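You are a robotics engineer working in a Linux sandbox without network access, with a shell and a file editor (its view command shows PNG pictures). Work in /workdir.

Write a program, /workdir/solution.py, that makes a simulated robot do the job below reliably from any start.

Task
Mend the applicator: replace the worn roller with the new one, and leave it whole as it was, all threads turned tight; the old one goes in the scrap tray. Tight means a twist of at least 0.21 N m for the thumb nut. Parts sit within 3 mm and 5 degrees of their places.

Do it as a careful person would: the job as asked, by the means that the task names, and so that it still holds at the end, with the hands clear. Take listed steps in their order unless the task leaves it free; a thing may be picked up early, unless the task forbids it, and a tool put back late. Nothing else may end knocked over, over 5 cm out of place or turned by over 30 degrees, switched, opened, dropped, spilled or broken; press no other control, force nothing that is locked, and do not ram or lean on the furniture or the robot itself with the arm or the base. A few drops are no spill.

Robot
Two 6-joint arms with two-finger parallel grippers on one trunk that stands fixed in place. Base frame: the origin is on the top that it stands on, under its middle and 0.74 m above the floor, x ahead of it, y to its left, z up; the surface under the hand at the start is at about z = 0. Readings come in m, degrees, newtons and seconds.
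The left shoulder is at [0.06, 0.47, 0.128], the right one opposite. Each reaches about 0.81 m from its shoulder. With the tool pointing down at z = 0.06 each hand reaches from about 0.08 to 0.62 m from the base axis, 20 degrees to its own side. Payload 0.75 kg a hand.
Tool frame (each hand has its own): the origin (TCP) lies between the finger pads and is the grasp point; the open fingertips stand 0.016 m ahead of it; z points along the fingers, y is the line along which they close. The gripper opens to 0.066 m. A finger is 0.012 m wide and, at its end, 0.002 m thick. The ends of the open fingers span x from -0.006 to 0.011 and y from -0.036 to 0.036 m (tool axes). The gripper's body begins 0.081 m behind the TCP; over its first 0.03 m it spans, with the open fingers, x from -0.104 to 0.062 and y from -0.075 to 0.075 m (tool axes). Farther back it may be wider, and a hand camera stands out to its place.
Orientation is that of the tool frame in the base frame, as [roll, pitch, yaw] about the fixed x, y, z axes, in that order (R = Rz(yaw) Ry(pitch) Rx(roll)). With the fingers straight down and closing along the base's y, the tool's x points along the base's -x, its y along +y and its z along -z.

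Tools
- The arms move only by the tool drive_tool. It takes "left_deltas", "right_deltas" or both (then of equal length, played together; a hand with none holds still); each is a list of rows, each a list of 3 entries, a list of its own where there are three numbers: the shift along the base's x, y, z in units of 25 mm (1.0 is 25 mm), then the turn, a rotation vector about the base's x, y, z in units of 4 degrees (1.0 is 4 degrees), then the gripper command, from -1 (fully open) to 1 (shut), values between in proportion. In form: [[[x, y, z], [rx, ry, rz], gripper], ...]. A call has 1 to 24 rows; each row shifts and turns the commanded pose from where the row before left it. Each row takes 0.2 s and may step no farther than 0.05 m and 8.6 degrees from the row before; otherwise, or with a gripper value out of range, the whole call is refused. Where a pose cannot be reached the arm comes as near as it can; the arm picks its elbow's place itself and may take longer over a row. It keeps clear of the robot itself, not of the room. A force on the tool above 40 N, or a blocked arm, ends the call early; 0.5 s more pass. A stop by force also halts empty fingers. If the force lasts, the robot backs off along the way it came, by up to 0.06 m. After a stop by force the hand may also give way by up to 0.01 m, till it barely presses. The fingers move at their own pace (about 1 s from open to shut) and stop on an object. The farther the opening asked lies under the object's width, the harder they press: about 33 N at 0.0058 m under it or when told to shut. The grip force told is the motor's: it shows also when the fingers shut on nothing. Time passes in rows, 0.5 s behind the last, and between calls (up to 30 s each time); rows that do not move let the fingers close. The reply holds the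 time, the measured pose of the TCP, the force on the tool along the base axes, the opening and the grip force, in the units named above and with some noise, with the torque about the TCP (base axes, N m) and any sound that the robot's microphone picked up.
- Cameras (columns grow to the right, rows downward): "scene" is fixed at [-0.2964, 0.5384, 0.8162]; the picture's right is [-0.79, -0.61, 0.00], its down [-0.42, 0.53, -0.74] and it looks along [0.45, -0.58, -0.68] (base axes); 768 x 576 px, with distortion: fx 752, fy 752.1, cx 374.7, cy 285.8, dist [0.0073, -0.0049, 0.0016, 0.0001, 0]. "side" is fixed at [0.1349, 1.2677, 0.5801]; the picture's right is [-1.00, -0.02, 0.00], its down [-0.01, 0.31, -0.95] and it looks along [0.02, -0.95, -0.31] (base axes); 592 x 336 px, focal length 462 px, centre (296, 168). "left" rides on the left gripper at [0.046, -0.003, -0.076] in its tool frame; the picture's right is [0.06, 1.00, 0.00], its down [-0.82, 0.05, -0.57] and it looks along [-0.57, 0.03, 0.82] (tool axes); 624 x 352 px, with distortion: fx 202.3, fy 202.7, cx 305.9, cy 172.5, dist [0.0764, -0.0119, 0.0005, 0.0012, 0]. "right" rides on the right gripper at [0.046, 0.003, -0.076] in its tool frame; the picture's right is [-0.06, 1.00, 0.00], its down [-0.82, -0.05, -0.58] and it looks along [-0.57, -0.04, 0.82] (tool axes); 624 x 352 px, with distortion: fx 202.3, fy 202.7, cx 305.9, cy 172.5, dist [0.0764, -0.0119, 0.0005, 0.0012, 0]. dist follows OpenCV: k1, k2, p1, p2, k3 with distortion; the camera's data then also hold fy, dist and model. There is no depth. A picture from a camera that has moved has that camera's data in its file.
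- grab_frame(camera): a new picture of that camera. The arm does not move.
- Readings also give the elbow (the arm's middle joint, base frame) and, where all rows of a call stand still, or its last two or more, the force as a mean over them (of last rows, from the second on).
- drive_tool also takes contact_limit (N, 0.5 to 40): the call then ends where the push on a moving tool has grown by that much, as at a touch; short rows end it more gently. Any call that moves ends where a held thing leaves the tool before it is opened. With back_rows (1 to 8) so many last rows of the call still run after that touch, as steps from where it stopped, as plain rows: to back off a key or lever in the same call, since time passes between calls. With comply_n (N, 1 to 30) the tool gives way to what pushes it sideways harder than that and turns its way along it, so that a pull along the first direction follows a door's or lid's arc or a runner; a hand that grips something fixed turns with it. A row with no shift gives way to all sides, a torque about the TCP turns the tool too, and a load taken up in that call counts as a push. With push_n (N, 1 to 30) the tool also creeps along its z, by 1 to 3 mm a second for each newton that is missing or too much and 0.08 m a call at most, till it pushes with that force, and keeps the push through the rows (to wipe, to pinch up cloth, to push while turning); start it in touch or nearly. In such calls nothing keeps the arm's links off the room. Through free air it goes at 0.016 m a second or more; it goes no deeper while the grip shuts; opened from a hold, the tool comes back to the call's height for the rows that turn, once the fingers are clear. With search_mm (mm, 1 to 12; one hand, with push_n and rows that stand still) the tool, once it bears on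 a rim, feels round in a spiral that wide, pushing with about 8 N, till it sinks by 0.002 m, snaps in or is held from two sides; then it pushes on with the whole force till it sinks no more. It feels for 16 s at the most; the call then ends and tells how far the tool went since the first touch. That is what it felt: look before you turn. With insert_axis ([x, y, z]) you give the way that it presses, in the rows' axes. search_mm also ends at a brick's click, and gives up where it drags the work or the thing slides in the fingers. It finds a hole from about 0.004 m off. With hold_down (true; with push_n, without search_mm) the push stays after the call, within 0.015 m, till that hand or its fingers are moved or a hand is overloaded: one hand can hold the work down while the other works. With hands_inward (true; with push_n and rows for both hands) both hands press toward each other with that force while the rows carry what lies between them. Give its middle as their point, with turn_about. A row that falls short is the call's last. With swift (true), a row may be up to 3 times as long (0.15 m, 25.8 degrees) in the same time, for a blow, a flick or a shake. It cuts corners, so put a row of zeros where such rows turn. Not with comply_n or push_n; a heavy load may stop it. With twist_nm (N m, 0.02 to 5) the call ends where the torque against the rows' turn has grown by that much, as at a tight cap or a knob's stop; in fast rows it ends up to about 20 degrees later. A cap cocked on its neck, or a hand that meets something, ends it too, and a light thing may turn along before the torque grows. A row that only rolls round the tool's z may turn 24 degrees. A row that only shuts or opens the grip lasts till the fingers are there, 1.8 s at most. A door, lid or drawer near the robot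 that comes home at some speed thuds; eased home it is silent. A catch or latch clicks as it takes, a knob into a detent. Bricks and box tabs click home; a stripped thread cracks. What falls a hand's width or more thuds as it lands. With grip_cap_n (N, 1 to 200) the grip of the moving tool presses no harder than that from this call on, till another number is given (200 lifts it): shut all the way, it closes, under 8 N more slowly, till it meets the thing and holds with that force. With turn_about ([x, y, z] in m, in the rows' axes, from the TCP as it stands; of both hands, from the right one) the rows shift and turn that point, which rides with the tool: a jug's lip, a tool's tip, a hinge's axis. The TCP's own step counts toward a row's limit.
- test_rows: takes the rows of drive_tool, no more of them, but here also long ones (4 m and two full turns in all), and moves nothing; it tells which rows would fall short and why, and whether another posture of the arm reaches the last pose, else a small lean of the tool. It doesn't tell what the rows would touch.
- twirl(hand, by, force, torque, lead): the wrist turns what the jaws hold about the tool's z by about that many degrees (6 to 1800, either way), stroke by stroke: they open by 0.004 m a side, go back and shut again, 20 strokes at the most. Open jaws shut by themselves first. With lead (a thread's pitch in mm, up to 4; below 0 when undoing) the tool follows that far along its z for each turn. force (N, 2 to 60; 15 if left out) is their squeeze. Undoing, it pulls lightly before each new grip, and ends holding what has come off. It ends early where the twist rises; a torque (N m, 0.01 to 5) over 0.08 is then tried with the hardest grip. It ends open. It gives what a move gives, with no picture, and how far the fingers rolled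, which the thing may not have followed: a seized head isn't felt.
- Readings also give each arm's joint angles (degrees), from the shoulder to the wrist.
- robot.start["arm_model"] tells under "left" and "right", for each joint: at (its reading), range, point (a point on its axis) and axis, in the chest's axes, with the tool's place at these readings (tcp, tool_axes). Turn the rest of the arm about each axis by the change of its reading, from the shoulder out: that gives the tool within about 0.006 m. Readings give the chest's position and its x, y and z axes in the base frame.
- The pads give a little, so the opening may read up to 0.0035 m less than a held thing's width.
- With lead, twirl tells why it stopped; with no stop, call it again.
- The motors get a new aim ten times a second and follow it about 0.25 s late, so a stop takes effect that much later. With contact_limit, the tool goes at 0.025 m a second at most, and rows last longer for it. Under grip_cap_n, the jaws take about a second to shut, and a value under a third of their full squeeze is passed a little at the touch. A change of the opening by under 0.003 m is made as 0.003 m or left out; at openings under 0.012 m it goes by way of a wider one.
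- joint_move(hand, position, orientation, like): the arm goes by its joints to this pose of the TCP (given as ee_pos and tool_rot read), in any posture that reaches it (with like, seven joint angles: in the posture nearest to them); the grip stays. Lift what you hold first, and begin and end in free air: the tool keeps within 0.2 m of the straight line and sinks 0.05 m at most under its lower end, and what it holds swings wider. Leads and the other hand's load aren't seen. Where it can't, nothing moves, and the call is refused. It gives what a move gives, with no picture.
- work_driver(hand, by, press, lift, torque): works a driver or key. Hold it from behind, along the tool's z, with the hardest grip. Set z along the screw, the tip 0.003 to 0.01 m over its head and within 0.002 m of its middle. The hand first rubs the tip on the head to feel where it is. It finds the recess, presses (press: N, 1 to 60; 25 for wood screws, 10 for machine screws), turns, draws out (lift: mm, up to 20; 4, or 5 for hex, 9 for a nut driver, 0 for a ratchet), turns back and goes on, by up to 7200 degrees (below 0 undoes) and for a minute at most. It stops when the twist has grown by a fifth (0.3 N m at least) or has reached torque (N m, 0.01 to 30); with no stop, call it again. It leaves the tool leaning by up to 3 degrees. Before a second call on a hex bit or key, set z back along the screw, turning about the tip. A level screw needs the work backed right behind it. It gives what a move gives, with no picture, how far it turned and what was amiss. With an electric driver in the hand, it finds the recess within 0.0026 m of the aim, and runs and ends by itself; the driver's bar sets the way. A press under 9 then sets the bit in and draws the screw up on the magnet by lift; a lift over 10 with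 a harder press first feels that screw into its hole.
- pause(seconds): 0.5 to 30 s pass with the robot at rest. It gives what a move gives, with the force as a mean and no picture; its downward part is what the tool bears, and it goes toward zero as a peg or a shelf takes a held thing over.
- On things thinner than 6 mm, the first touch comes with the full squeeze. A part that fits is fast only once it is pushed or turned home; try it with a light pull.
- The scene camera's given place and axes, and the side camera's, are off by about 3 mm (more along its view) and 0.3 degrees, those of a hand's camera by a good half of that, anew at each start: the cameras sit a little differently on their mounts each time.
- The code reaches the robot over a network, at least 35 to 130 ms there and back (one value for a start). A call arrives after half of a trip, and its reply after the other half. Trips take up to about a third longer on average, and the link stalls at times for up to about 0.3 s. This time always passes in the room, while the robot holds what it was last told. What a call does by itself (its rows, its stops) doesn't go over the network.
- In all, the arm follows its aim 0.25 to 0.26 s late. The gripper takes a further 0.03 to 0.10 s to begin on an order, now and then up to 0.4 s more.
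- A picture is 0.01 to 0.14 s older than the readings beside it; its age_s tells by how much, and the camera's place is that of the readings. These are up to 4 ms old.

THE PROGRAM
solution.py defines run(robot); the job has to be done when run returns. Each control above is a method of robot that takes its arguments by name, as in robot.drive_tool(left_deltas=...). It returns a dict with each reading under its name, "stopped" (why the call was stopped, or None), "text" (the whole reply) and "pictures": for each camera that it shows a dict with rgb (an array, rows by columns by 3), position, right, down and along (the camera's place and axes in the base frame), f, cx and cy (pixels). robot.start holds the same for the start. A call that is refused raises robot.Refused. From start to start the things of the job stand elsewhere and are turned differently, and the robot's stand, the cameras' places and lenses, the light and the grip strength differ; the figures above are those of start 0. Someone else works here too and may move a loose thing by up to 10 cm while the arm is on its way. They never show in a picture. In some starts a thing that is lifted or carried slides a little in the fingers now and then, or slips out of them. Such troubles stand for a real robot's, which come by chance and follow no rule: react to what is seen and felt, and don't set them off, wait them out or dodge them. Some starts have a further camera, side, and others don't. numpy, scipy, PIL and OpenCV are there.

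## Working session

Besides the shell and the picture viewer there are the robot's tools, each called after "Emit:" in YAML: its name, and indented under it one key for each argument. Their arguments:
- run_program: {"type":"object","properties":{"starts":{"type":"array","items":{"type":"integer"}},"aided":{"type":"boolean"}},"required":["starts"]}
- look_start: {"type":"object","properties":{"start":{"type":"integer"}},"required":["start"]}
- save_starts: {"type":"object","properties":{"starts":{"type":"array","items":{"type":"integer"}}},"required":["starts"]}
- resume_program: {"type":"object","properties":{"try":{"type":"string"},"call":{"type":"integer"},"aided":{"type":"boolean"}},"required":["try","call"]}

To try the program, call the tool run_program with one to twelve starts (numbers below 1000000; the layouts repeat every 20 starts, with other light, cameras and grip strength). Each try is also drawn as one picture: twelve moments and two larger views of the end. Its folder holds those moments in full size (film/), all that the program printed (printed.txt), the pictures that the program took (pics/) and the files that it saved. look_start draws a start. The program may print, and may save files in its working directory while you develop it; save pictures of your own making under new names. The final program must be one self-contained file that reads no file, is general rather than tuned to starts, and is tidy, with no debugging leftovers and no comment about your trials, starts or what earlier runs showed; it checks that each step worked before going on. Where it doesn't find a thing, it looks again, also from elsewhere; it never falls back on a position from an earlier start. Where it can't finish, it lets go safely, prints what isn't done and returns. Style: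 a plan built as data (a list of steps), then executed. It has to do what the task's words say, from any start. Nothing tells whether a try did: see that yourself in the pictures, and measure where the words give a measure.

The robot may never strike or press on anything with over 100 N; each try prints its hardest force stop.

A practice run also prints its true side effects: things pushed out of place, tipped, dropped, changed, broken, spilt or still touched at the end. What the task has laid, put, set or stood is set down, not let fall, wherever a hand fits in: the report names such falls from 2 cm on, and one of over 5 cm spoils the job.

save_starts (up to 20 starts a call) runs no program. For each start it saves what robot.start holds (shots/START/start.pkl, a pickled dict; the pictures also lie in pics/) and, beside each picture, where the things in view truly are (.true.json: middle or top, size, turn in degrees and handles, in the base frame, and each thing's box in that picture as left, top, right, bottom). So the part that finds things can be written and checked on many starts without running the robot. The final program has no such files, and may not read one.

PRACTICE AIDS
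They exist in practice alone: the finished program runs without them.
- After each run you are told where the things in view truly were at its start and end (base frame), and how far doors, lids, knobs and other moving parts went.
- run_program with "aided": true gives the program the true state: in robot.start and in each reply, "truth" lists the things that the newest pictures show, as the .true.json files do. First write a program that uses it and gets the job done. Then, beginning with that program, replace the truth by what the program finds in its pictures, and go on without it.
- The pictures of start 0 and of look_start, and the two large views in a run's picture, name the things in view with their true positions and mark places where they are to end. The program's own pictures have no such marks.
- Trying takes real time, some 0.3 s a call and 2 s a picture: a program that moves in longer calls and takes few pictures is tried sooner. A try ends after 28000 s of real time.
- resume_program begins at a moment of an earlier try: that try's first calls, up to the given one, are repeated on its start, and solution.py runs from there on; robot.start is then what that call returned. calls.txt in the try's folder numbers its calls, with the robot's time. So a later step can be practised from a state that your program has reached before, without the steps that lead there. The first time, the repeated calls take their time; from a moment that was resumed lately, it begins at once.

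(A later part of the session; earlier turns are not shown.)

Emit:
run_program:
  starts: [20,21,22,23,24,25,26,27,28,30,38,39]
  aided: true

```text
start 20: the program crashed; ended at 340 s after 237 calls; force stops 1, the hardest at 44 N; side effects: wj roller worn was dropped, not set down; picture: runs/014_start20/film.png
truly, at the start (base frame, m): side plate middle [0.18, -0.15, 0.083], turned -90.0 degrees; roller middle [0.18, -0.09, 0.047], turned -90.0 degrees; brass guide middle [0.18, -0.15, 0.047], turned -90.0 degrees; roller middle [0.332, 0.112, 0.028], turned 179.0 degrees; thumb nut middle [0.18, -0.035, 0.097], turned -90.0 degrees; thumb nut middle [0.18, -0.265, 0.097], turned -90.0 degrees; worn roller middle [0.18, -0.21, 0.047], turned -90.0 degrees; scrap tray top [0.2, 0.215, 0.004], turned -90.0 degrees; leaflet middle [0.507, -0.101, 0.133], turned -82.0 degrees; scrap tray middle [0.2, 0.215, 0.018], turned -90.0 degrees; taped stock carton middle [0.53, -0.66, 0.065], turned -88.0 degrees
truly, at the end (base frame, m): side plate middle [-0.013, -0.168, 0.005], turned -46.0 degrees; roller middle [0.18, -0.09, 0.047], turned -90.0 degrees; brass guide middle [0.18, -0.15, 0.047], turned -90.0 degrees; roller middle [0.332, 0.112, 0.028], turned 179.0 degrees; thumb nut middle [0.252, -0.429, 0.009], turned -157.0 degrees; thumb nut middle [0.264, -0.358, 0.009], turned 111.0 degrees; worn roller middle [0.048, -0.164, 0.025], turned -37.0 degrees; scrap tray top [0.2, 0.215, 0.004], turned -90.0 degrees; scrap tray middle [0.2, 0.215, 0.018], turned -90.0 degrees; leaflet middle [0.507, -0.101, 0.133], turned -82.0 degrees; taped stock carton middle [0.53, -0.66, 0.065], turned -88.0 degrees
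[153 227] !! stopped in row 1 (right hand): the force on the tool passed its limit at 44 N (the readings are from after the stop);
[153 228] T: lift the side plate off and lay it aside: the right hand was stopped in row 1 (right hand): the force on the tool pas
[159 234] DONE cpu 14
Traceback (most recent call last):
  File "solution.py", line 3, in run
    def run(robot): drop.run(robot)
                    ~~~~~~~~^^^^^^^
  File "/workdir/drop.py", line 43, in run
    print(f"{'ok' if ok else 'FAIL'} {name} {n0}-{dev.R.n} t{dev.CLOCK[0]-t0:.0f} cpu{time.process_time()-c0:.0f} tr{len(dev.TROUBLES)}",flush=True)
    ~~~~~^^^^^^^^^^^^^^^^^^^^^^^^^^^^^^^^^^^^^^^^^^^^^^^^^^^^^^^^^^^^^^^^^^^^^^^^^^^^^^^^^^^^^^^^^^^^^^^^^^^^^^^^^^^^^^^^^^^^^^^^^^^^^^^^^^^^^^^^^^^
TypeError: <lambda>() got an unexpected keyword argument 'flush'

start 21: the program crashed; ended at 382 s after 257 calls; force stops 0; side effects: none; picture: runs/014_start21/film.png
truly, at the start (base frame, m): side plate middle [0.18, -0.15, 0.083], turned -90.0 degrees; roller middle [0.18, -0.09, 0.047], turned -90.0 degrees; brass guide middle [0.18, -0.15, 0.047], turned -90.0 degrees; roller middle [0.069, -0.233, 0.028], turned 70.0 degrees; thumb nut middle [0.18, -0.035, 0.097], turned -90.0 degrees; thumb nut middle [0.18, -0.265, 0.097], turned -90.0 degrees; worn roller middle [0.18, -0.21, 0.047], turned -90.0 degrees; scrap tray top [0.24, 0.128, 0.004], turned 109.0 degrees; leaflet middle [0.482, -0.044, 0.133], turned -96.0 degrees; scrap tray middle [0.24, 0.128, 0.018], turned 109.0 degrees; taped stock carton middle [0.53, -0.66, 0.065], turned -88.0 degrees
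truly, at the end (base frame, m): side plate middle [0.105, -0.173, 0.045], turned -82.0 degrees; roller middle [0.18, -0.09, 0.047], turned -90.0 degrees; brass guide middle [0.18, -0.15, 0.047], turned -90.0 degrees; roller middle [0.069, -0.233, 0.028], turned 70.0 degrees; thumb nut middle [0.08, -0.151, 0.009], turned -102.0 degrees; thumb nut middle [0.246, -0.38, 0.009], turned 143.0 degrees; worn roller middle [0.082, -0.078, 0.028], turned -178.0 degrees; scrap tray top [0.24, 0.128, 0.004], turned 109.0 degrees; scrap tray middle [0.24, 0.128, 0.018], turned 109.0 degrees; taped stock carton middle [0.53, 0.36, 0.05], turned -92.0 degrees; leaflet middle [0.482, -0.044, 0.133], turned -96.0 degrees; taped stock carton middle [0.53, -0.66, 0.065], turned -88.0 degrees; white sock roll middle [-0.06, -0.61, 0.031], turned -79.0 degrees
[152 230] DONE cpu 21
Traceback (most recent call last):
  File "solution.py", line 3, in run
    def run(robot): drop.run(robot)
                    ~~~~~~~~^^^^^^^
  File "/workdir/drop.py", line 43, in run
    print(f"{'ok' if ok else 'FAIL'} {name} {n0}-{dev.R.n} t{dev.CLOCK[0]-t0:.0f} cpu{time.process_time()-c0:.0f} tr{len(dev.TROUBLES)}",flush=True)
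    ~~~~~^^^^^^^^^^^^^^^^^^^^^^^^^^^^^^^^^^^^^^^^^^^^^^^^^^^^^^^^^^^^^^^^^^^^^^^^^^^^^^^^^^^^^^^^^^^^^^^^^^^^^^^^^^^^^^^^^^^^^^^^^^^^^^^^^^^^^^^^^^^
TypeError: <lambda>() got an unexpected keyword argument 'flush'

start 22: the program crashed; ended at 462 s after 310 calls; force stops 0; side effects: none; picture: runs/014_start22/film.png
truly, at the start (base frame, m): side plate middle [0.18, -0.15, 0.083], turned -90.0 degrees; roller middle [0.18, -0.09, 0.047], turned -90.0 degrees; brass guide middle [0.18, -0.15, 0.047], turned -90.0 degrees; roller middle [0.247, 0.054, 0.028], turned 32.0 degrees; thumb nut middle [0.18, -0.035, 0.097], turned -90.0 degrees; thumb nut middle [0.18, -0.265, 0.097], turned -90.0 degrees; worn roller middle [0.18, -0.21, 0.047], turned -90.0 degrees; scrap tray top [0.2, 0.215, 0.004], turned -90.0 degrees; leaflet middle [0.496, -0.083, 0.133], turned -95.0 degrees; scrap tray middle [0.2, 0.215, 0.018], turned -90.0 degrees
truly, at the end (base frame, m): side plate middle [0.082, -0.189, 0.005], turned -90.0 degrees; roller middle [0.18, -0.09, 0.047], turned -90.0 degrees; brass guide middle [0.18, -0.15, 0.047], turned -90.0 degrees; roller middle [-0.001, -0.152, 0.028], turned 160.0 degrees; thumb nut middle [0.262, -0.44, 0.009], turned -148.0 degrees; thumb nut middle [0.262, -0.369, 0.009], turned -161.0 degrees; worn roller middle [-0.05, -0.073, 0.028], turned 93.0 degrees; scrap tray top [0.2, 0.215, 0.004], turned -90.0 degrees; scrap tray middle [0.2, 0.215, 0.018], turned -90.0 degrees; taped stock carton middle [0.53, 0.36, 0.05], turned -92.0 degrees
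[163 253] DONE cpu 25
[185 274] !! stopped in row 1 (right hand): the held thing left the tool; the commanded pose is now the measured one []
[185 276] T: pre: the worn roller slipped out of the fingers
Traceback (most recent call last):
  File "solution.py", line 3, in run
    def run(robot): drop.run(robot)
                    ~~~~~~~~^^^^^^^
  File "/workdir/drop.py", line 43, in run
    print(f"{'ok' if ok else 'FAIL'} {name} {n0}-{dev.R.n} t{dev.CLOCK[0]-t0:.0f} cpu{time.process_time()-c0:.0f} tr{len(dev.TROUBLES)}",flush=True)
    ~~~~~^^^^^^^^^^^^^^^^^^^^^^^^^^^^^^^^^^^^^^^^^^^^^^^^^^^^^^^^^^^^^^^^^^^^^^^^^^^^^^^^^^^^^^^^^^^^^^^^^^^^^^^^^^^^^^^^^^^^^^^^^^^^^^^^^^^^^^^^^^^
TypeError: <lambda>() got an unexpected keyword argument 'flush'

start 23: the program crashed; ended at 366 s after 234 calls; force stops 0; side effects: none; picture: runs/014_start23/film.png
truly, at the start (base frame, m): side plate middle [0.18, -0.15, 0.083], turned -90.0 degrees; roller middle [0.18, -0.09, 0.047], turned -90.0 degrees; brass guide middle [0.18, -0.15, 0.047], turned -90.0 degrees; roller middle [0.072, -0.067, 0.028], turned -106.0 degrees; thumb nut middle [0.18, -0.035, 0.097], turned -90.0 degrees; thumb nut middle [0.18, -0.265, 0.097], turned -90.0 degrees; worn roller middle [0.18, -0.21, 0.047], turned -90.0 degrees; scrap tray top [0.193, 0.175, 0.004], turned 100.0 degrees; taped stock carton middle [0.53, 0.36, 0.05], turned -92.0 degrees; leaflet middle [0.542, -0.207, 0.133], turned -86.0 degrees; scrap tray middle [0.193, 0.175, 0.018], turned 100.0 degrees
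truly, at the end (base frame, m): side plate middle [-0.013, -0.258, 0.005], turned -135.0 degrees; roller middle [0.18, -0.09, 0.047], turned -90.0 degrees; brass guide middle [0.18, -0.15, 0.047], turned -90.0 degrees; roller middle [0.072, -0.067, 0.028], turned -106.0 degrees; thumb nut middle [0.082, -0.27, 0.009], turned -105.0 degrees; thumb nut middle [0.162, -0.406, 0.014], turned -55.0 degrees; worn roller middle [-0.001, -0.127, 0.028], turned 11.0 degrees; scrap tray top [0.193, 0.175, 0.004], turned 100.0 degrees; scrap tray middle [0.193, 0.175, 0.018], turned 100.0 degrees; taped stock carton middle [0.53, 0.36, 0.05], turned -92.0 degrees
[157 243] DONE cpu 28
Traceback (most recent call last):
  File "solution.py", line 3, in run
    def run(robot): drop.run(robot)
                    ~~~~~~~~^^^^^^^
  File "/workdir/drop.py", line 43, in run
    print(f"{'ok' if ok else 'FAIL'} {name} {n0}-{dev.R.n} t{dev.CLOCK[0]-t0:.0f} cpu{time.process_time()-c0:.0f} tr{len(dev.TROUBLES)}",flush=True)
    ~~~~~^^^^^^^^^^^^^^^^^^^^^^^^^^^^^^^^^^^^^^^^^^^^^^^^^^^^^^^^^^^^^^^^^^^^^^^^^^^^^^^^^^^^^^^^^^^^^^^^^^^^^^^^^^^^^^^^^^^^^^^^^^^^^^^^^^^^^^^^^^^
TypeError: <lambda>() got an unexpected keyword argument 'flush'

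start 24: the program crashed; ended at 494 s after 399 calls; force stops 0; side effects: none; picture: runs/014_start24/film.png
truly, at the start (base frame, m): side plate middle [0.18, -0.15, 0.083], turned -90.0 degrees; roller middle [0.18, -0.09, 0.047], turned -90.0 degrees; brass guide middle [0.18, -0.15, 0.047], turned -90.0 degrees; roller middle [0.086, 0.009, 0.028], turned -77.0 degrees; thumb nut middle [0.18, -0.035, 0.097], turned -90.0 degrees; thumb nut middle [0.18, -0.265, 0.097], turned -90.0 degrees; worn roller middle [0.18, -0.21, 0.047], turned -90.0 degrees; scrap tray top [0.187, 0.175, 0.004], turned -80.0 degrees; leaflet middle [0.531, -0.267, 0.133], turned -85.0 degrees; taped stock carton middle [0.53, 0.36, 0.05], turned -92.0 degrees
truly, at the end (base frame, m): side plate middle [0.145, -0.174, 0.032], turned -91.0 degrees; roller middle [0.181, -0.09, 0.047], turned -89.0 degrees; brass guide middle [0.18, -0.15, 0.047], turned -90.0 degrees; roller middle [0.062, -0.093, 0.028], turned 143.0 degrees; thumb nut middle [0.063, -0.273, 0.009], turned -94.0 degrees; thumb nut middle [0.242, -0.381, 0.009], turned -118.0 degrees; worn roller middle [0.062, -0.191, 0.028], turned -67.0 degrees; scrap tray top [0.187, 0.175, 0.004], turned -80.0 degrees; scrap tray middle [0.187, 0.175, 0.018], turned -80.0 degrees; leaflet middle [0.531, -0.267, 0.133], turned -85.0 degrees; taped stock carton middle [0.53, 0.36, 0.05], turned -92.0 degrees; taped stock carton middle [0.53, -0.66, 0.065], turned -88.0 degrees
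[150 223] DONE cpu 15
Traceback (most recent call last):
  File "solution.py", line 3, in run
    def run(robot): drop.run(robot)
                    ~~~~~~~~^^^^^^^
  File "/workdir/drop.py", line 43, in run
    print(f"{'ok' if ok else 'FAIL'} {name} {n0}-{dev.R.n} t{dev.CLOCK[0]-t0:.0f} cpu{time.process_time()-c0:.0f} tr{len(dev.TROUBLES)}",flush=True)
    ~~~~~^^^^^^^^^^^^^^^^^^^^^^^^^^^^^^^^^^^^^^^^^^^^^^^^^^^^^^^^^^^^^^^^^^^^^^^^^^^^^^^^^^^^^^^^^^^^^^^^^^^^^^^^^^^^^^^^^^^^^^^^^^^^^^^^^^^^^^^^^^^
TypeError: <lambda>() got an unexpected keyword argument 'flush'

start 25: the program crashed; ended at 555 s after 426 calls; force stops 0; side effects: none; picture: runs/014_start25/film.png
truly, at the start (base frame, m): side plate middle [0.18, -0.15, 0.083], turned -90.0 degrees; roller middle [0.18, -0.09, 0.047], turned -90.0 degrees; brass guide middle [0.18, -0.15, 0.047], turned -90.0 degrees; roller middle [0.078, -0.25, 0.028], turned -67.0 degrees; thumb nut middle [0.18, -0.035, 0.097], turned -90.0 degrees; thumb nut middle [0.18, -0.265, 0.097], turned -90.0 degrees; worn roller middle [0.18, -0.21, 0.047], turned -90.0 degrees; scrap tray top [0.2, 0.215, 0.004], turned -90.0 degrees; taped stock carton middle [0.53, 0.36, 0.05], turned -92.0 degrees; leaflet middle [0.477, -0.075, 0.133], turned -83.0 degrees; scrap tray middle [0.2, 0.215, 0.018], turned -90.0 degrees
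truly, at the end (base frame, m): side plate middle [0.104, -0.176, 0.005], turned -86.0 degrees; roller middle [0.18, -0.09, 0.047], turned -90.0 degrees; brass guide middle [0.18, -0.15, 0.047], turned -90.0 degrees; roller middle [-0.019, -0.202, 0.028], turned -105.0 degrees; thumb nut middle [0.304, -0.357, 0.009], turned -126.0 degrees; thumb nut middle [0.244, -0.381, 0.009], turned 154.0 degrees; worn roller middle [0.018, -0.13, 0.028], turned -118.0 degrees; scrap tray top [0.2, 0.215, 0.004], turned -90.0 degrees; scrap tray middle [0.2, 0.215, 0.018], turned -90.0 degrees; taped stock carton middle [0.53, 0.36, 0.05], turned -92.0 degrees; leaflet middle [0.477, -0.075, 0.133], turned -83.0 degrees
[164 260] DONE cpu 25
Traceback (most recent call last):
  File "solution.py", line 3, in run
    def run(robot): drop.run(robot)
                    ~~~~~~~~^^^^^^^
  File "/workdir/drop.py", line 43, in run
    print(f"{'ok' if ok else 'FAIL'} {name} {n0}-{dev.R.n} t{dev.CLOCK[0]-t0:.0f} cpu{time.process_time()-c0:.0f} tr{len(dev.TROUBLES)}",flush=True)
    ~~~~~^^^^^^^^^^^^^^^^^^^^^^^^^^^^^^^^^^^^^^^^^^^^^^^^^^^^^^^^^^^^^^^^^^^^^^^^^^^^^^^^^^^^^^^^^^^^^^^^^^^^^^^^^^^^^^^^^^^^^^^^^^^^^^^^^^^^^^^^^^^
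TypeError: <lambda>() got an unexpected keyword argument 'flush'

start 26: the program crashed; ended at 372 s after 264 calls; force stops 0; side effects: none; picture: runs/014_start26/film.png
truly, at the start (base frame, m): side plate middle [0.18, -0.15, 0.083], turned -90.0 degrees; roller middle [0.18, -0.09, 0.047], turned -90.0 degrees; brass guide middle [0.18, -0.15, 0.047], turned -90.0 degrees; roller middle [0.083, -0.213, 0.028], turned 70.0 degrees; thumb nut middle [0.18, -0.035, 0.097], turned -90.0 degrees; thumb nut middle [0.18, -0.265, 0.097], turned -90.0 degrees; worn roller middle [0.18, -0.21, 0.047], turned -90.0 degrees; scrap tray top [0.2, 0.215, 0.004], turned -90.0 degrees; taped stock carton middle [0.53, 0.36, 0.05], turned -92.0 degrees; leaflet middle [0.53, -0.178, 0.133], turned -77.0 degrees; scrap tray middle [0.2, 0.215, 0.018], turned -90.0 degrees
truly, at the end (base frame, m): side plate middle [0.113, -0.15, 0.02], turned -90.0 degrees; roller middle [0.18, -0.09, 0.047], turned -91.0 degrees; brass guide middle [0.18, -0.15, 0.047], turned -90.0 degrees; roller middle [0.083, -0.213, 0.028], turned 71.0 degrees; thumb nut middle [0.304, -0.354, 0.009], turned -130.0 degrees; thumb nut middle [0.244, -0.38, 0.009], turned 166.0 degrees; worn roller middle [0.045, -0.128, 0.028], turned 71.0 degrees; scrap tray top [0.2, 0.215, 0.004], turned -90.0 degrees; scrap tray middle [0.2, 0.215, 0.018], turned -90.0 degrees; taped stock carton middle [0.53, 0.36, 0.05], turned -92.0 degrees
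[147 232] !! stopped in row 5 (right hand): the held thing left the tool; the commanded pose is now the measured one []
[147 235] T: lift the side plate off and lay it aside: the side plate slipped out of the fingers
[158 250] DONE cpu 25
Traceback (most recent call last):
  File "solution.py", line 3, in run
    def run(robot): drop.run(robot)
                    ~~~~~~~~^^^^^^^
  File "/workdir/drop.py", line 43, in run
    print(f"{'ok' if ok else 'FAIL'} {name} {n0}-{dev.R.n} t{dev.CLOCK[0]-t0:.0f} cpu{time.process_time()-c0:.0f} tr{len(dev.TROUBLES)}",flush=True)
    ~~~~~^^^^^^^^^^^^^^^^^^^^^^^^^^^^^^^^^^^^^^^^^^^^^^^^^^^^^^^^^^^^^^^^^^^^^^^^^^^^^^^^^^^^^^^^^^^^^^^^^^^^^^^^^^^^^^^^^^^^^^^^^^^^^^^^^^^^^^^^^^^
TypeError: <lambda>() got an unexpected keyword argument 'flush'

start 27: the program crashed; ended at 505 s after 260 calls; force stops 1, the hardest at 40 N; side effects: none; picture: runs/014_start27/film.png
truly, at the start (base frame, m): side plate middle [0.18, -0.15, 0.083], turned -90.0 degrees; roller middle [0.18, -0.09, 0.047], turned -90.0 degrees; brass guide middle [0.18, -0.15, 0.047], turned -90.0 degrees; roller middle [0.16, 0.072, 0.028], turned -175.0 degrees; thumb nut middle [0.18, -0.035, 0.097], turned -90.0 degrees; thumb nut middle [0.18, -0.265, 0.097], turned -90.0 degrees; worn roller middle [0.18, -0.21, 0.047], turned -90.0 degrees; scrap tray top [0.2, 0.215, 0.004], turned -90.0 degrees; leaflet middle [0.448, -0.041, 0.133], turned -89.0 degrees; scrap tray middle [0.2, 0.215, 0.018], turned -90.0 degrees
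truly, at the end (base frame, m): side plate middle [0.036, -0.141, 0.005], turned -120.0 degrees; roller middle [0.18, -0.09, 0.047], turned -90.0 degrees; brass guide middle [0.18, -0.15, 0.047], turned -90.0 degrees; roller middle [0.16, 0.072, 0.028], turned -175.0 degrees; thumb nut middle [0.086, -0.179, 0.009], turned -145.0 degrees; thumb nut middle [0.164, -0.367, 0.009], turned 153.0 degrees; worn roller middle [0.311, -0.368, 0.028], turned -130.0 degrees; scrap tray top [0.2, 0.215, 0.004], turned -90.0 degrees; scrap tray middle [0.2, 0.215, 0.018], turned -90.0 degrees; taped stock carton middle [0.53, 0.36, 0.05], turned -92.0 degrees; leaflet middle [0.55, -0.118, 0.133], turned -104.0 degrees; taped stock carton middle [0.53, -0.66, 0.065], turned -88.0 degrees
[153 239] DONE cpu 25
Traceback (most recent call last):
  File "solution.py", line 3, in run
    def run(robot): drop.run(robot)
                    ~~~~~~~~^^^^^^^
  File "/workdir/drop.py", line 43, in run
    print(f"{'ok' if ok else 'FAIL'} {name} {n0}-{dev.R.n} t{dev.CLOCK[0]-t0:.0f} cpu{time.process_time()-c0:.0f} tr{len(dev.TROUBLES)}",flush=True)
    ~~~~~^^^^^^^^^^^^^^^^^^^^^^^^^^^^^^^^^^^^^^^^^^^^^^^^^^^^^^^^^^^^^^^^^^^^^^^^^^^^^^^^^^^^^^^^^^^^^^^^^^^^^^^^^^^^^^^^^^^^^^^^^^^^^^^^^^^^^^^^^^^
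TypeError: <lambda>() got an unexpected keyword argument 'flush'

start 28: the program crashed; ended at 638 s after 280 calls; force stops 0; side effects: none; picture: runs/014_start28/film.png
truly, at the start (base frame, m): side plate middle [0.18, -0.15, 0.083], turned -90.0 degrees; roller middle [0.18, -0.09, 0.047], turned -90.0 degrees; brass guide middle [0.18, -0.15, 0.047], turned -90.0 degrees; roller middle [0.096, 0.014, 0.028], turned 87.0 degrees; thumb nut middle [0.18, -0.035, 0.097], turned -90.0 degrees; thumb nut middle [0.18, -0.265, 0.097], turned -90.0 degrees; worn roller middle [0.18, -0.21, 0.047], turned -90.0 degrees; scrap tray top [0.2, 0.215, 0.004], turned -90.0 degrees; leaflet middle [0.49, -0.171, 0.133], turned -84.0 degrees; scrap tray middle [0.2, 0.215, 0.018], turned -90.0 degrees
truly, at the end (base frame, m): side plate middle [0.08, -0.186, 0.005], turned -90.0 degrees; roller middle [0.18, -0.09, 0.047], turned -90.0 degrees; brass guide middle [0.18, -0.15, 0.047], turned -90.0 degrees; roller middle [0.039, -0.182, 0.034], turned -49.0 degrees; thumb nut middle [0.246, -0.437, 0.009], turned -173.0 degrees; thumb nut middle [0.27, -0.365, 0.009], turned -138.0 degrees; worn roller middle [-0.006, -0.165, 0.028], turned -45.0 degrees; scrap tray top [0.2, 0.215, 0.004], turned -90.0 degrees; scrap tray middle [0.2, 0.215, 0.018], turned -90.0 degrees; leaflet middle [0.49, -0.171, 0.133], turned -84.0 degrees; taped stock carton middle [0.53, 0.36, 0.05], turned -92.0 degrees
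[155 253] DONE cpu 23
Traceback (most recent call last):
  File "solution.py", line 3, in run
    def run(robot): drop.run(robot)
                    ~~~~~~~~^^^^^^^
  File "/workdir/drop.py", line 43, in run
    print(f"{'ok' if ok else 'FAIL'} {name} {n0}-{dev.R.n} t{dev.CLOCK[0]-t0:.0f} cpu{time.process_time()-c0:.0f} tr{len(dev.TROUBLES)}",flush=True)
    ~~~~~^^^^^^^^^^^^^^^^^^^^^^^^^^^^^^^^^^^^^^^^^^^^^^^^^^^^^^^^^^^^^^^^^^^^^^^^^^^^^^^^^^^^^^^^^^^^^^^^^^^^^^^^^^^^^^^^^^^^^^^^^^^^^^^^^^^^^^^^^^^
TypeError: <lambda>() got an unexpected keyword argument 'flush'

start 30: the program crashed; ended at 408 s after 295 calls; force stops 0; side effects: none; picture: runs/014_start30/film.png
truly, at the start (base frame, m): side plate middle [0.13, -0.15, 0.083], turned -90.0 degrees; roller middle [0.13, -0.09, 0.047], turned -90.0 degrees; brass guide middle [0.13, -0.15, 0.047], turned -90.0 degrees; roller middle [0.138, 0.098, 0.028], turned -102.0 degrees; thumb nut middle [0.13, -0.035, 0.097], turned -90.0 degrees; thumb nut middle [0.13, -0.265, 0.097], turned -90.0 degrees; worn roller middle [0.13, -0.21, 0.047], turned -90.0 degrees; scrap tray top [0.15, 0.215, 0.004], turned -90.0 degrees; taped stock carton middle [0.48, 0.36, 0.05], turned -92.0 degrees; leaflet middle [0.477, -0.107, 0.133], turned -81.0 degrees; scrap tray middle [0.15, 0.215, 0.018], turned -90.0 degrees
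truly, at the end (base frame, m): side plate middle [-0.039, -0.213, 0.005], turned -120.0 degrees; roller middle [0.13, -0.09, 0.047], turned -90.0 degrees; brass guide middle [0.13, -0.15, 0.047], turned -90.0 degrees; roller middle [0.138, 0.098, 0.028], turned -102.0 degrees; thumb nut middle [0.238, -0.368, 0.009], turned -52.0 degrees; thumb nut middle [0.178, -0.468, 0.009], turned -31.0 degrees; worn roller middle [0.045, -0.202, 0.028], turned -65.0 degrees; scrap tray top [0.15, 0.215, 0.004], turned -90.0 degrees; scrap tray middle [0.15, 0.215, 0.018], turned -90.0 degrees; taped stock carton middle [0.48, 0.36, 0.05], turned -92.0 degrees; leaflet middle [0.477, -0.107, 0.133], turned -81.0 degrees; taped stock carton middle [0.48, -0.66, 0.065], turned -88.0 degrees
[162 244] DONE cpu 21
Traceback (most recent call last):
  File "solution.py", line 3, in run
    def run(robot): drop.run(robot)
                    ~~~~~~~~^^^^^^^
  File "/workdir/drop.py", line 43, in run
    print(f"{'ok' if ok else 'FAIL'} {name} {n0}-{dev.R.n} t{dev.CLOCK[0]-t0:.0f} cpu{time.process_time()-c0:.0f} tr{len(dev.TROUBLES)}",flush=True)
    ~~~~~^^^^^^^^^^^^^^^^^^^^^^^^^^^^^^^^^^^^^^^^^^^^^^^^^^^^^^^^^^^^^^^^^^^^^^^^^^^^^^^^^^^^^^^^^^^^^^^^^^^^^^^^^^^^^^^^^^^^^^^^^^^^^^^^^^^^^^^^^^^
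TypeError: <lambda>() got an unexpected keyword argument 'flush'

start 38: the program crashed; ended at 434 s after 328 calls; force stops 0; side effects: none; picture: runs/014_start38/film.png
truly, at the start (base frame, m): side plate middle [0.18, -0.15, 0.083], turned -90.0 degrees; roller middle [0.18, -0.09, 0.047], turned -90.0 degrees; brass guide middle [0.18, -0.15, 0.047], turned -90.0 degrees; roller middle [0.096, 0.034, 0.028], turned 115.0 degrees; thumb nut middle [0.18, -0.035, 0.097], turned -90.0 degrees; thumb nut middle [0.18, -0.265, 0.097], turned -90.0 degrees; worn roller middle [0.18, -0.21, 0.047], turned -90.0 degrees; scrap tray top [0.193, 0.153, 0.004], turned 96.0 degrees; taped stock carton middle [0.53, 0.36, 0.05], turned -92.0 degrees; leaflet middle [0.542, -0.071, 0.133], turned -98.0 degrees
truly, at the end (base frame, m): side plate middle [0.031, -0.149, 0.005], turned -120.0 degrees; roller middle [0.18, -0.09, 0.047], turned -90.0 degrees; brass guide middle [0.18, -0.15, 0.047], turned -90.0 degrees; roller middle [0.096, 0.034, 0.028], turned 115.0 degrees; thumb nut middle [0.234, -0.419, 0.014], turned -16.0 degrees; thumb nut middle [0.279, -0.366, 0.009], turned -78.0 degrees; worn roller middle [0.102, -0.15, 0.028], turned -103.0 degrees; scrap tray top [0.193, 0.153, 0.004], turned 96.0 degrees; scrap tray middle [0.193, 0.153, 0.018], turned 96.0 degrees; taped stock carton middle [0.53, 0.36, 0.05], turned -92.0 degrees; leaflet middle [0.542, -0.071, 0.133], turned -98.0 degrees; taped stock carton middle [0.53, -0.66, 0.065], turned -88.0 degrees
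[157 223] DONE cpu 14
Traceback (most recent call last):
  File "solution.py", line 3, in run
    def run(robot): drop.run(robot)
                    ~~~~~~~~^^^^^^^
  File "/workdir/drop.py", line 43, in run
    print(f"{'ok' if ok else 'FAIL'} {name} {n0}-{dev.R.n} t{dev.CLOCK[0]-t0:.0f} cpu{time.process_time()-c0:.0f} tr{len(dev.TROUBLES)}",flush=True)
    ~~~~~^^^^^^^^^^^^^^^^^^^^^^^^^^^^^^^^^^^^^^^^^^^^^^^^^^^^^^^^^^^^^^^^^^^^^^^^^^^^^^^^^^^^^^^^^^^^^^^^^^^^^^^^^^^^^^^^^^^^^^^^^^^^^^^^^^^^^^^^^^^
TypeError: <lambda>() got an unexpected keyword argument 'flush'

start 39: the program crashed; ended at 328 s after 236 calls; force stops 0; side effects: none; picture: runs/014_start39/film.png
truly, at the start (base frame, m): side plate middle [0.18, -0.15, 0.083], turned -90.0 degrees; roller middle [0.18, -0.09, 0.047], turned -90.0 degrees; brass guide middle [0.18, -0.15, 0.047], turned -90.0 degrees; roller middle [0.158, 0.103, 0.028], turned 145.0 degrees; thumb nut middle [0.18, -0.035, 0.097], turned -90.0 degrees; thumb nut middle [0.18, -0.265, 0.097], turned -90.0 degrees; worn roller middle [0.18, -0.21, 0.047], turned -90.0 degrees; scrap tray top [0.2, 0.215, 0.004], turned -90.0 degrees; taped stock carton middle [0.53, 0.36, 0.05], turned -92.0 degrees; leaflet middle [0.532, -0.189, 0.133], turned -88.0 degrees; taped stock carton middle [0.53, -0.66, 0.065], turned -88.0 degrees; scrap tray middle [0.2, 0.215, 0.018], turned -90.0 degrees
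truly, at the end (base frame, m): side plate middle [0.008, -0.147, 0.005], turned -135.0 degrees; roller middle [0.18, -0.09, 0.047], turned -90.0 degrees; brass guide middle [0.18, -0.15, 0.047], turned -90.0 degrees; roller middle [0.158, 0.103, 0.028], turned 145.0 degrees; thumb nut middle [0.078, -0.169, 0.009], turned -111.0 degrees; thumb nut middle [0.267, -0.359, 0.009], turned -141.0 degrees; worn roller middle [0.257, -0.432, 0.028], turned -19.0 degrees; scrap tray top [0.2, 0.215, 0.004], turned -90.0 degrees; scrap tray middle [0.2, 0.215, 0.018], turned -90.0 degrees; taped stock carton middle [0.53, 0.36, 0.05], turned -92.0 degrees; taped stock carton middle [0.53, -0.66, 0.065], turned -88.0 degrees; leaflet middle [0.532, -0.189, 0.133], turned -88.0 degrees; white sock roll middle [-0.06, -0.61, 0.031], turned -79.0 degrees
[161 247] DONE cpu 25
Traceback (most recent call last):
  File "solution.py", line 3, in run
    def run(robot): drop.run(robot)
                    ~~~~~~~~^^^^^^^
  File "/workdir/drop.py", line 43, in run
    print(f"{'ok' if ok else 'FAIL'} {name} {n0}-{dev.R.n} t{dev.CLOCK[0]-t0:.0f} cpu{time.process_time()-c0:.0f} tr{len(dev.TROUBLES)}",flush=True)
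    ~~~~~^^^^^^^^^^^^^^^^^^^^^^^^^^^^^^^^^^^^^^^^^^^^^^^^^^^^^^^^^^^^^^^^^^^^^^^^^^^^^^^^^^^^^^^^^^^^^^^^^^^^^^^^^^^^^^^^^^^^^^^^^^^^^^^^^^^^^^^^^^^
TypeError: <lambda>() got an unexpected keyword argument 'flush'
```

```bash
cd /workdir && ls && wc -l src/*.py && cat drop.py && cat dev.py
```

```text
__pycache__
an1.py
an2.py
an3.py
an4.py
build.py
dev.py
dev0.py
drop.py
ed.py
exp1.py
exp2.py
exp3.py
exp4.py
exp5.py
fake.py
fing.py
fing2.py
geo.pkl
geo0.py
geofit.py
harness.py
kin0.py
lg.sh
lib.py
lib_v0.py
lib_v1.py
lib_v2.py
mont.py
mount.pkl
pics
rp.py
runs
sh.py
shots
sol_dev.py
solution.py
src
src_v0
src_v1
src_v2
start0
t1.py
t10.py
t11.py
t2.py
t3.py
t4.py
t5.py
t6.py
t7.py
t8.py
t9.py
tints.py
v5.pkl
view
   15 src/a_head.py
  120 src/b2_model.py
  219 src/b_geom.py
  246 src/c_view.py
  356 src/d_hand.py
  243 src/e_bench.py
  246 src/f_moves.py
  280 src/g_job.py
 1725 total
"""dev only: induced drops."""
import dev, lib, os, numpy as np, time, traceback
from lib import *
from dev import say
class Dropper:
    """wraps the real robot; opens the fingers in mid-carry when armed"""
    def __init__(s,r,seed): s.r=r; s.Refused=r.Refused; s.start=r.start; s.armed=0; s.rng=np.random.default_rng(seed)
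    def __getattr__(s,k): return getattr(s.r,k)
    def drive_tool(s,**k):
        key=[x for x in k if 'deltas' in x][0]; rows=k[key]; side=key.split('_')[0]
        h=[h for h in dev.JOB.hands if h.side==side][0]
        if s.armed and h.load and len(k)==1 and len(rows)>=4 and sum(np.hypot(*r[0][:2]) for r in rows)>2:
            s.armed-=1
            if s.armed==0:
                n=int(s.rng.integers(1,len(rows)-1)); g=1-2*min(.066,h.load.kind.size[0]+.012)/.066
                rows=[list(r) for r in rows[:n+2]]
                for r in rows[n:]: r[2]=g
                s.r.drive_tool(**{key:rows}); r=s.r.drive_tool(**{key:[[[0,0,0],[0,0,0],1]]})
                r=dict(s.r.joint_move(hand=side,position=r[side+'_ee_pos'],orientation=r[side+'_tool_rot'],like=r[side+'_joint angles'])); r['stopped']='DROP '+h.load.name
                return r
        return s.r.drive_tool(**k)
def errand(job,part):
    hand=job.bring(part,part.seat); job.hover_over(hand,part.seat,entry_height(part)+.02); job.park(hand,part.seat)
def tell(job):
    job.overview(); t=dev.R.truth; t=t['things'] if isinstance(t,dict) else t
    return [(x['name'][:6],dev.mm(x['centre']).round().astype(int).tolist(),x['tilt']) for x in t if x['name'] in('side plate','thumb nut','roller','worn roller') and (x['tilt']>3)]
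def run(robot,count=10,budget=1100,names=('first nut','second nut','side plate','side plate','new roller','new roller','worn roller')):
    seed=int(os.getcwd().split('start')[-1].split('_')[0]); D=Dropper(robot,seed)
    if not dev.run(D,last=4,save=False): return
    job=dev.JOB; P=job.bench.parts; dead=set()
    job.attempt(Step('pre',Job.lay_aside,('worn roller',)))
    dev.LOUD[0]=False
    for i in range(count):
        alive=[n for n in names if n not in dead]
        if not alive or dev.CLOCK[0]>budget: break
        name=str(D.rng.choice(alive)); D.armed=int(D.rng.integers(1,3)); n0=dev.R.n; t0=dev.CLOCK[0]; c0=time.process_time()
        say('=== drop',name); dev.TROUBLES.clear()
        try:
            ok=job.attempt(Step('x',errand,(name,)))
            if not ok: dead.add(name); D.armed=0; job.withdraw()
        except Exception:
            say(traceback.format_exc()); traceback.print_exc(limit=-2,file=__import__('sys').stdout); return
        print(f"{'ok' if ok else 'FAIL'} {name} {n0}-{dev.R.n} t{dev.CLOCK[0]-t0:.0f} cpu{time.process_time()-c0:.0f} tr{len(dev.TROUBLES)}",flush=True)
"""dev only: runs lib's plan with logging, truth comparison and checkpoints."""
import pickle, sys, time, traceback, numpy as np
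import lib, harness
from lib import *
np.set_printoptions(suppress=True,linewidth=220,precision=1)
R=None; JOB=None; VERB=1
def mm(x):
    x=np.asarray(x,float); return (x*1e3).round(1) if len(x)<6 else (x/MM_DEGREES).round(2)
OUT=[None]; CLOCK=[0]; LOUD=[True]; TROUBLES=[]
def say(*a,loud=False):
    CLOCK[0]=R.last.get('clock',CLOCK[0]); line=f"[{R.n} {CLOCK[0]:.0f}] "+' '.join(str(x) for x in a)
    if OUT[0] is None: OUT[0]=open('log.txt','w')
    print(line,file=OUT[0],flush=True)
    if loud and LOUD[0]: print(line[:130],flush=True)
    if 'T:' in line: TROUBLES.append(line)
lib.print=lambda *a:say(*[str(x).replace('Trouble in the step to','T:') for x in a],loud=True)
def bname(b): return getattr(b,'name',None) or ('frame' if b.solids is FRAME else 'trunk' if b.solids is TRUNK else 'base')
def case(kind,view,part,others,**k):
    with open('cases.pkl','ab') as f: pickle.dump(dict(n=R.n,pic=R.picn,kind=kind,name=part.name,state=part.state,pose=None if part.pose is None else part.pose.copy(),camera=view.camera.copy(),unsteady=view.unsteady,
        hidden=cv2.imencode('.png',(view.clear<1).astype(np.uint8))[1],others=[(bname(b),b.pose.copy()) for b in others],**k),f)
NAMES={'first nut':'thumb nut','second nut':'thumb nut','new roller':'roller','sound roller':'roller'}
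SHIFT=[np.zeros(3)]
def truth(part):
    t=R.truth
    if not t: return ''
    t=t['things'] if isinstance(t,dict) else t
    c=[x for x in t if 'centre' in x and x['name']==NAMES.get(part.name,part.name)]
    if not c or part.pose is None: return ''
    mid=carry(part.pose,(0,0,part.kind.size[2]/2))-SHIFT[0]
    x=min(c,key=lambda x:np.linalg.norm(mid-x['centre']))
    return f"| true {mm(x['centre']).round().astype(int)} d {mm(mid-x['centre'])} tilt {tilt_of(part.pose):.1f}/{x['tilt']}"+(f" yaw {yaw_of(part.pose):.2f}/{x['yaw']}" if not part.kind.round else f" yaw {x['yaw']}")
def wrap_(cls,name,after=None,before=None):
    f=getattr(cls,name)
    if hasattr(f,'orig'): return
    def g(self,*a,**k):
        b=before(self,*a,**k) if before else None
        r=f(self,*a,**k)
        if after: after(self,r,b,*a,**k)
        return r
    g.orig=f; setattr(cls,name,g)
LAST={}
def hs(h): return f"{h.side[0]} tool {mm(h.tool[:3,3])} yaw {yaw_of(h.tool):.0f} lean {180-tilt_of(h.tool):.1f} q6 {h.angles[5]:.0f} lag {mm(gap(h.command,h.reading)[:3])} w {h.width} F {h.force} T {h.twist}"
def patch():
    wrap_(View,'fit',lambda s,r,b,*a,**k:LAST.update(fit=r))
    wrap_(View,'agreement',lambda s,r,b,*a,**k:LAST.update(ag=r))
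    fs=lambda:f"{LAST['fit'].edges} {LAST['fit'].share:.2f}"
    wrap_(Hand,'sight',lambda s,r,b,*a:say('  sight',s.side[0],r,fs(),'jump',mm(gap(s.tool,b))),lambda s,*a:s.tool)
    wrap_(Hand,'see_load',lambda s,r,b,*a:say('  load',r,fs(),f"ag {LAST['ag']:.2f}",'foot',mm(s.held[:3,3]),'axis',(s.held[:2,2]*57.3).round(1),'d',mm(gap(s.held,b)),truth(s.load)),lambda s,v,o:case('load',v,s.load,o,tool=s.tool) or s.held)
    wrap_(Bench,'confirm',lambda s,r,b,v,p:say('  confirm',p.name,r,fs(),f"ag {LAST['ag']:.2f}",'at',mm(p.pose[:3,3]),'d',mm(gap(p.pose,b)),truth(p)),lambda s,v,p:case('confirm',v,p,s.bodies(p),truth=R.truth) or p.pose)
    wrap_(Bench,'hunt',lambda s,r,b,v,p:say('  hunt',p.name,r,*((p.state,mm(p.pose[:3,3])) if r else ()),truth(p)),lambda s,v,p:case('hunt',v,p,s.bodies(p),seat=p.seat,truth=R.truth))
    wrap_(Bench,'is_bare',lambda s,r,b,v,k,p:say('  bare',r,mm(p[:3,3]),round(yaw_of(p))))
    def found(s,r,b,v):
        if r and R.truth:
            t=R.truth['things'] if isinstance(R.truth,dict) else R.truth
            x=[x for x in t if x['name']=='side plate']
            if x: SHIFT[0]=np.r_[s.frame.pose[:2,3]-x[0]['centre'][:2],0]
        say('  applicator',r,*((mm(s.frame.pose[:3,3]),round(yaw_of(s.frame.pose),2),'shift',mm(SHIFT[0])) if r else ()))
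    wrap_(Bench,'find_applicator',found)
    wrap_(Hand,'creep',lambda s,r,b,g,**k:say('  creep',r,R.n-b,'miss',mm(s.miss(g)),hs(s)),lambda s,*a,**k:R.n)
    wrap_(Hand,'align',lambda s,r,b,g,*a,**k:R.n>b and VERB>0 and say('  align',R.n-b,'miss',mm(s.miss(g))),lambda s,*a,**k:R.n)
    wrap_(Hand,'take',lambda s,r,b,p:say('  take',p.name,'foot',mm(s.held[:3,3]),'axis',(s.held[:2,2]*57.3).round(1),hs(s)))
    wrap_(Mover,'travel',lambda s,r,b,h,g:say(' travel','miss',mm(gap(g,h.tool)),hs(h)))
    wrap_(Job,'turn_nut',lambda s,r,b,h,n,*a,**k:say('  turn',f"nut z {n.pose[2,3]*1e3:.1f}",hs(h),'STOP' if h.stopped else ''))
    wrap_(Job,'comes_off',lambda s,r,b,h:say('  pull',r,R.n-b,hs(h)),lambda s,h:R.n)
    def nip(s,r,b,h,n):
        say('  nip',r,[R.log[i].get(h.side+'_wrist_torque')[2] for i in range(b,R.n+1)],hs(h))
    wrap_(Job,'nip_up',nip,lambda s,*a:R.n)
    wrap_(Mover,'make_room',None,lambda s,p:say(' make_room',p.name))
    wrap_(Mover,'recover',None,lambda s:say(' recover'))
    def drove(s,r,b,steps,**k):
        if VERB>1: say('    drive',len(steps),mm(np.sum(steps,0)),k or '',hs(s))
    wrap_(Hand,'drive',drove)
class Proxy(harness.Proxy):
    def save(s,e):
        s.__dict__.setdefault('log',{})[s.n]={k:v for k,v in e[2].items() if k!='pictures'} if isinstance(e[2],dict) else {}
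        if isinstance(e[2],dict):
            x=[l for l in e[2]['text'].split('\n') if 'sound' in l.lower() or 'heard' in l.lower()]
            if s.n and (x or (e[2].get('stopped') and 'torque grew' not in e[2]['stopped'])): say("!!",e[2].get('stopped'),x,loud=True)
            if e[2].get('pictures'): s.__dict__['picn']=s.n
        if s.f:
            pickle.dump((s.n,)+e,s.f); s.f.flush()
def checkpoint(job,i):
    job.robot=None
    for h in job.hands: h.robot=None
    pickle.dump((job,i,R.n,SHIFT[0]),open(f'ck{i}.pkl','wb'))
    job.robot=R
    for h in job.hands: h.robot=R
def restore(path):
    job,i,n,SHIFT[0]=pickle.load(open(path,'rb')); R.n=n; job.robot=R
    for h in job.hands: h.robot=R
    kinds={'first nut':NUT,'second nut':NUT,'side plate':PLATE,'worn roller':WORN_ROLLER,'sound roller':ROLLER,'new roller':ROLLER,'scrap tray':TRAY}
    for p in job.bench.parts.values(): p.kind=kinds[p.name]; p.solids=p.kind.solids
    if job.bench.frame: job.bench.frame.solids=FRAME
    return job,i
def run(robot,ck=None,last=99,verb=1,save=True,hook=None):
    global R,JOB,VERB
    VERB=verb; R=Proxy(robot); patch(); t0=time.process_time()
    job,first=restore(ck) if ck else (Job(R),0); JOB=job
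    try:
        for i,step in list(enumerate(PLAN))[first:last+1]:
            if save: checkpoint(job,i)
            say(f'=== {i} {step.what} (cpu {time.process_time()-t0:.0f})')
            if hook: hook(job,i)
            if not job.attempt(step):
                say('GAVE UP',loud=True); job.withdraw(); return False
        if save: checkpoint(job,i+1)
        say(f'DONE cpu {time.process_time()-t0:.0f}',loud=True); return True
    except Exception:
        say(traceback.format_exc()); traceback.print_exc(limit=-2,file=sys.stdout); return False
def log(run):
    return {e[0]:e[1:] for e in harness.load(run)}
```

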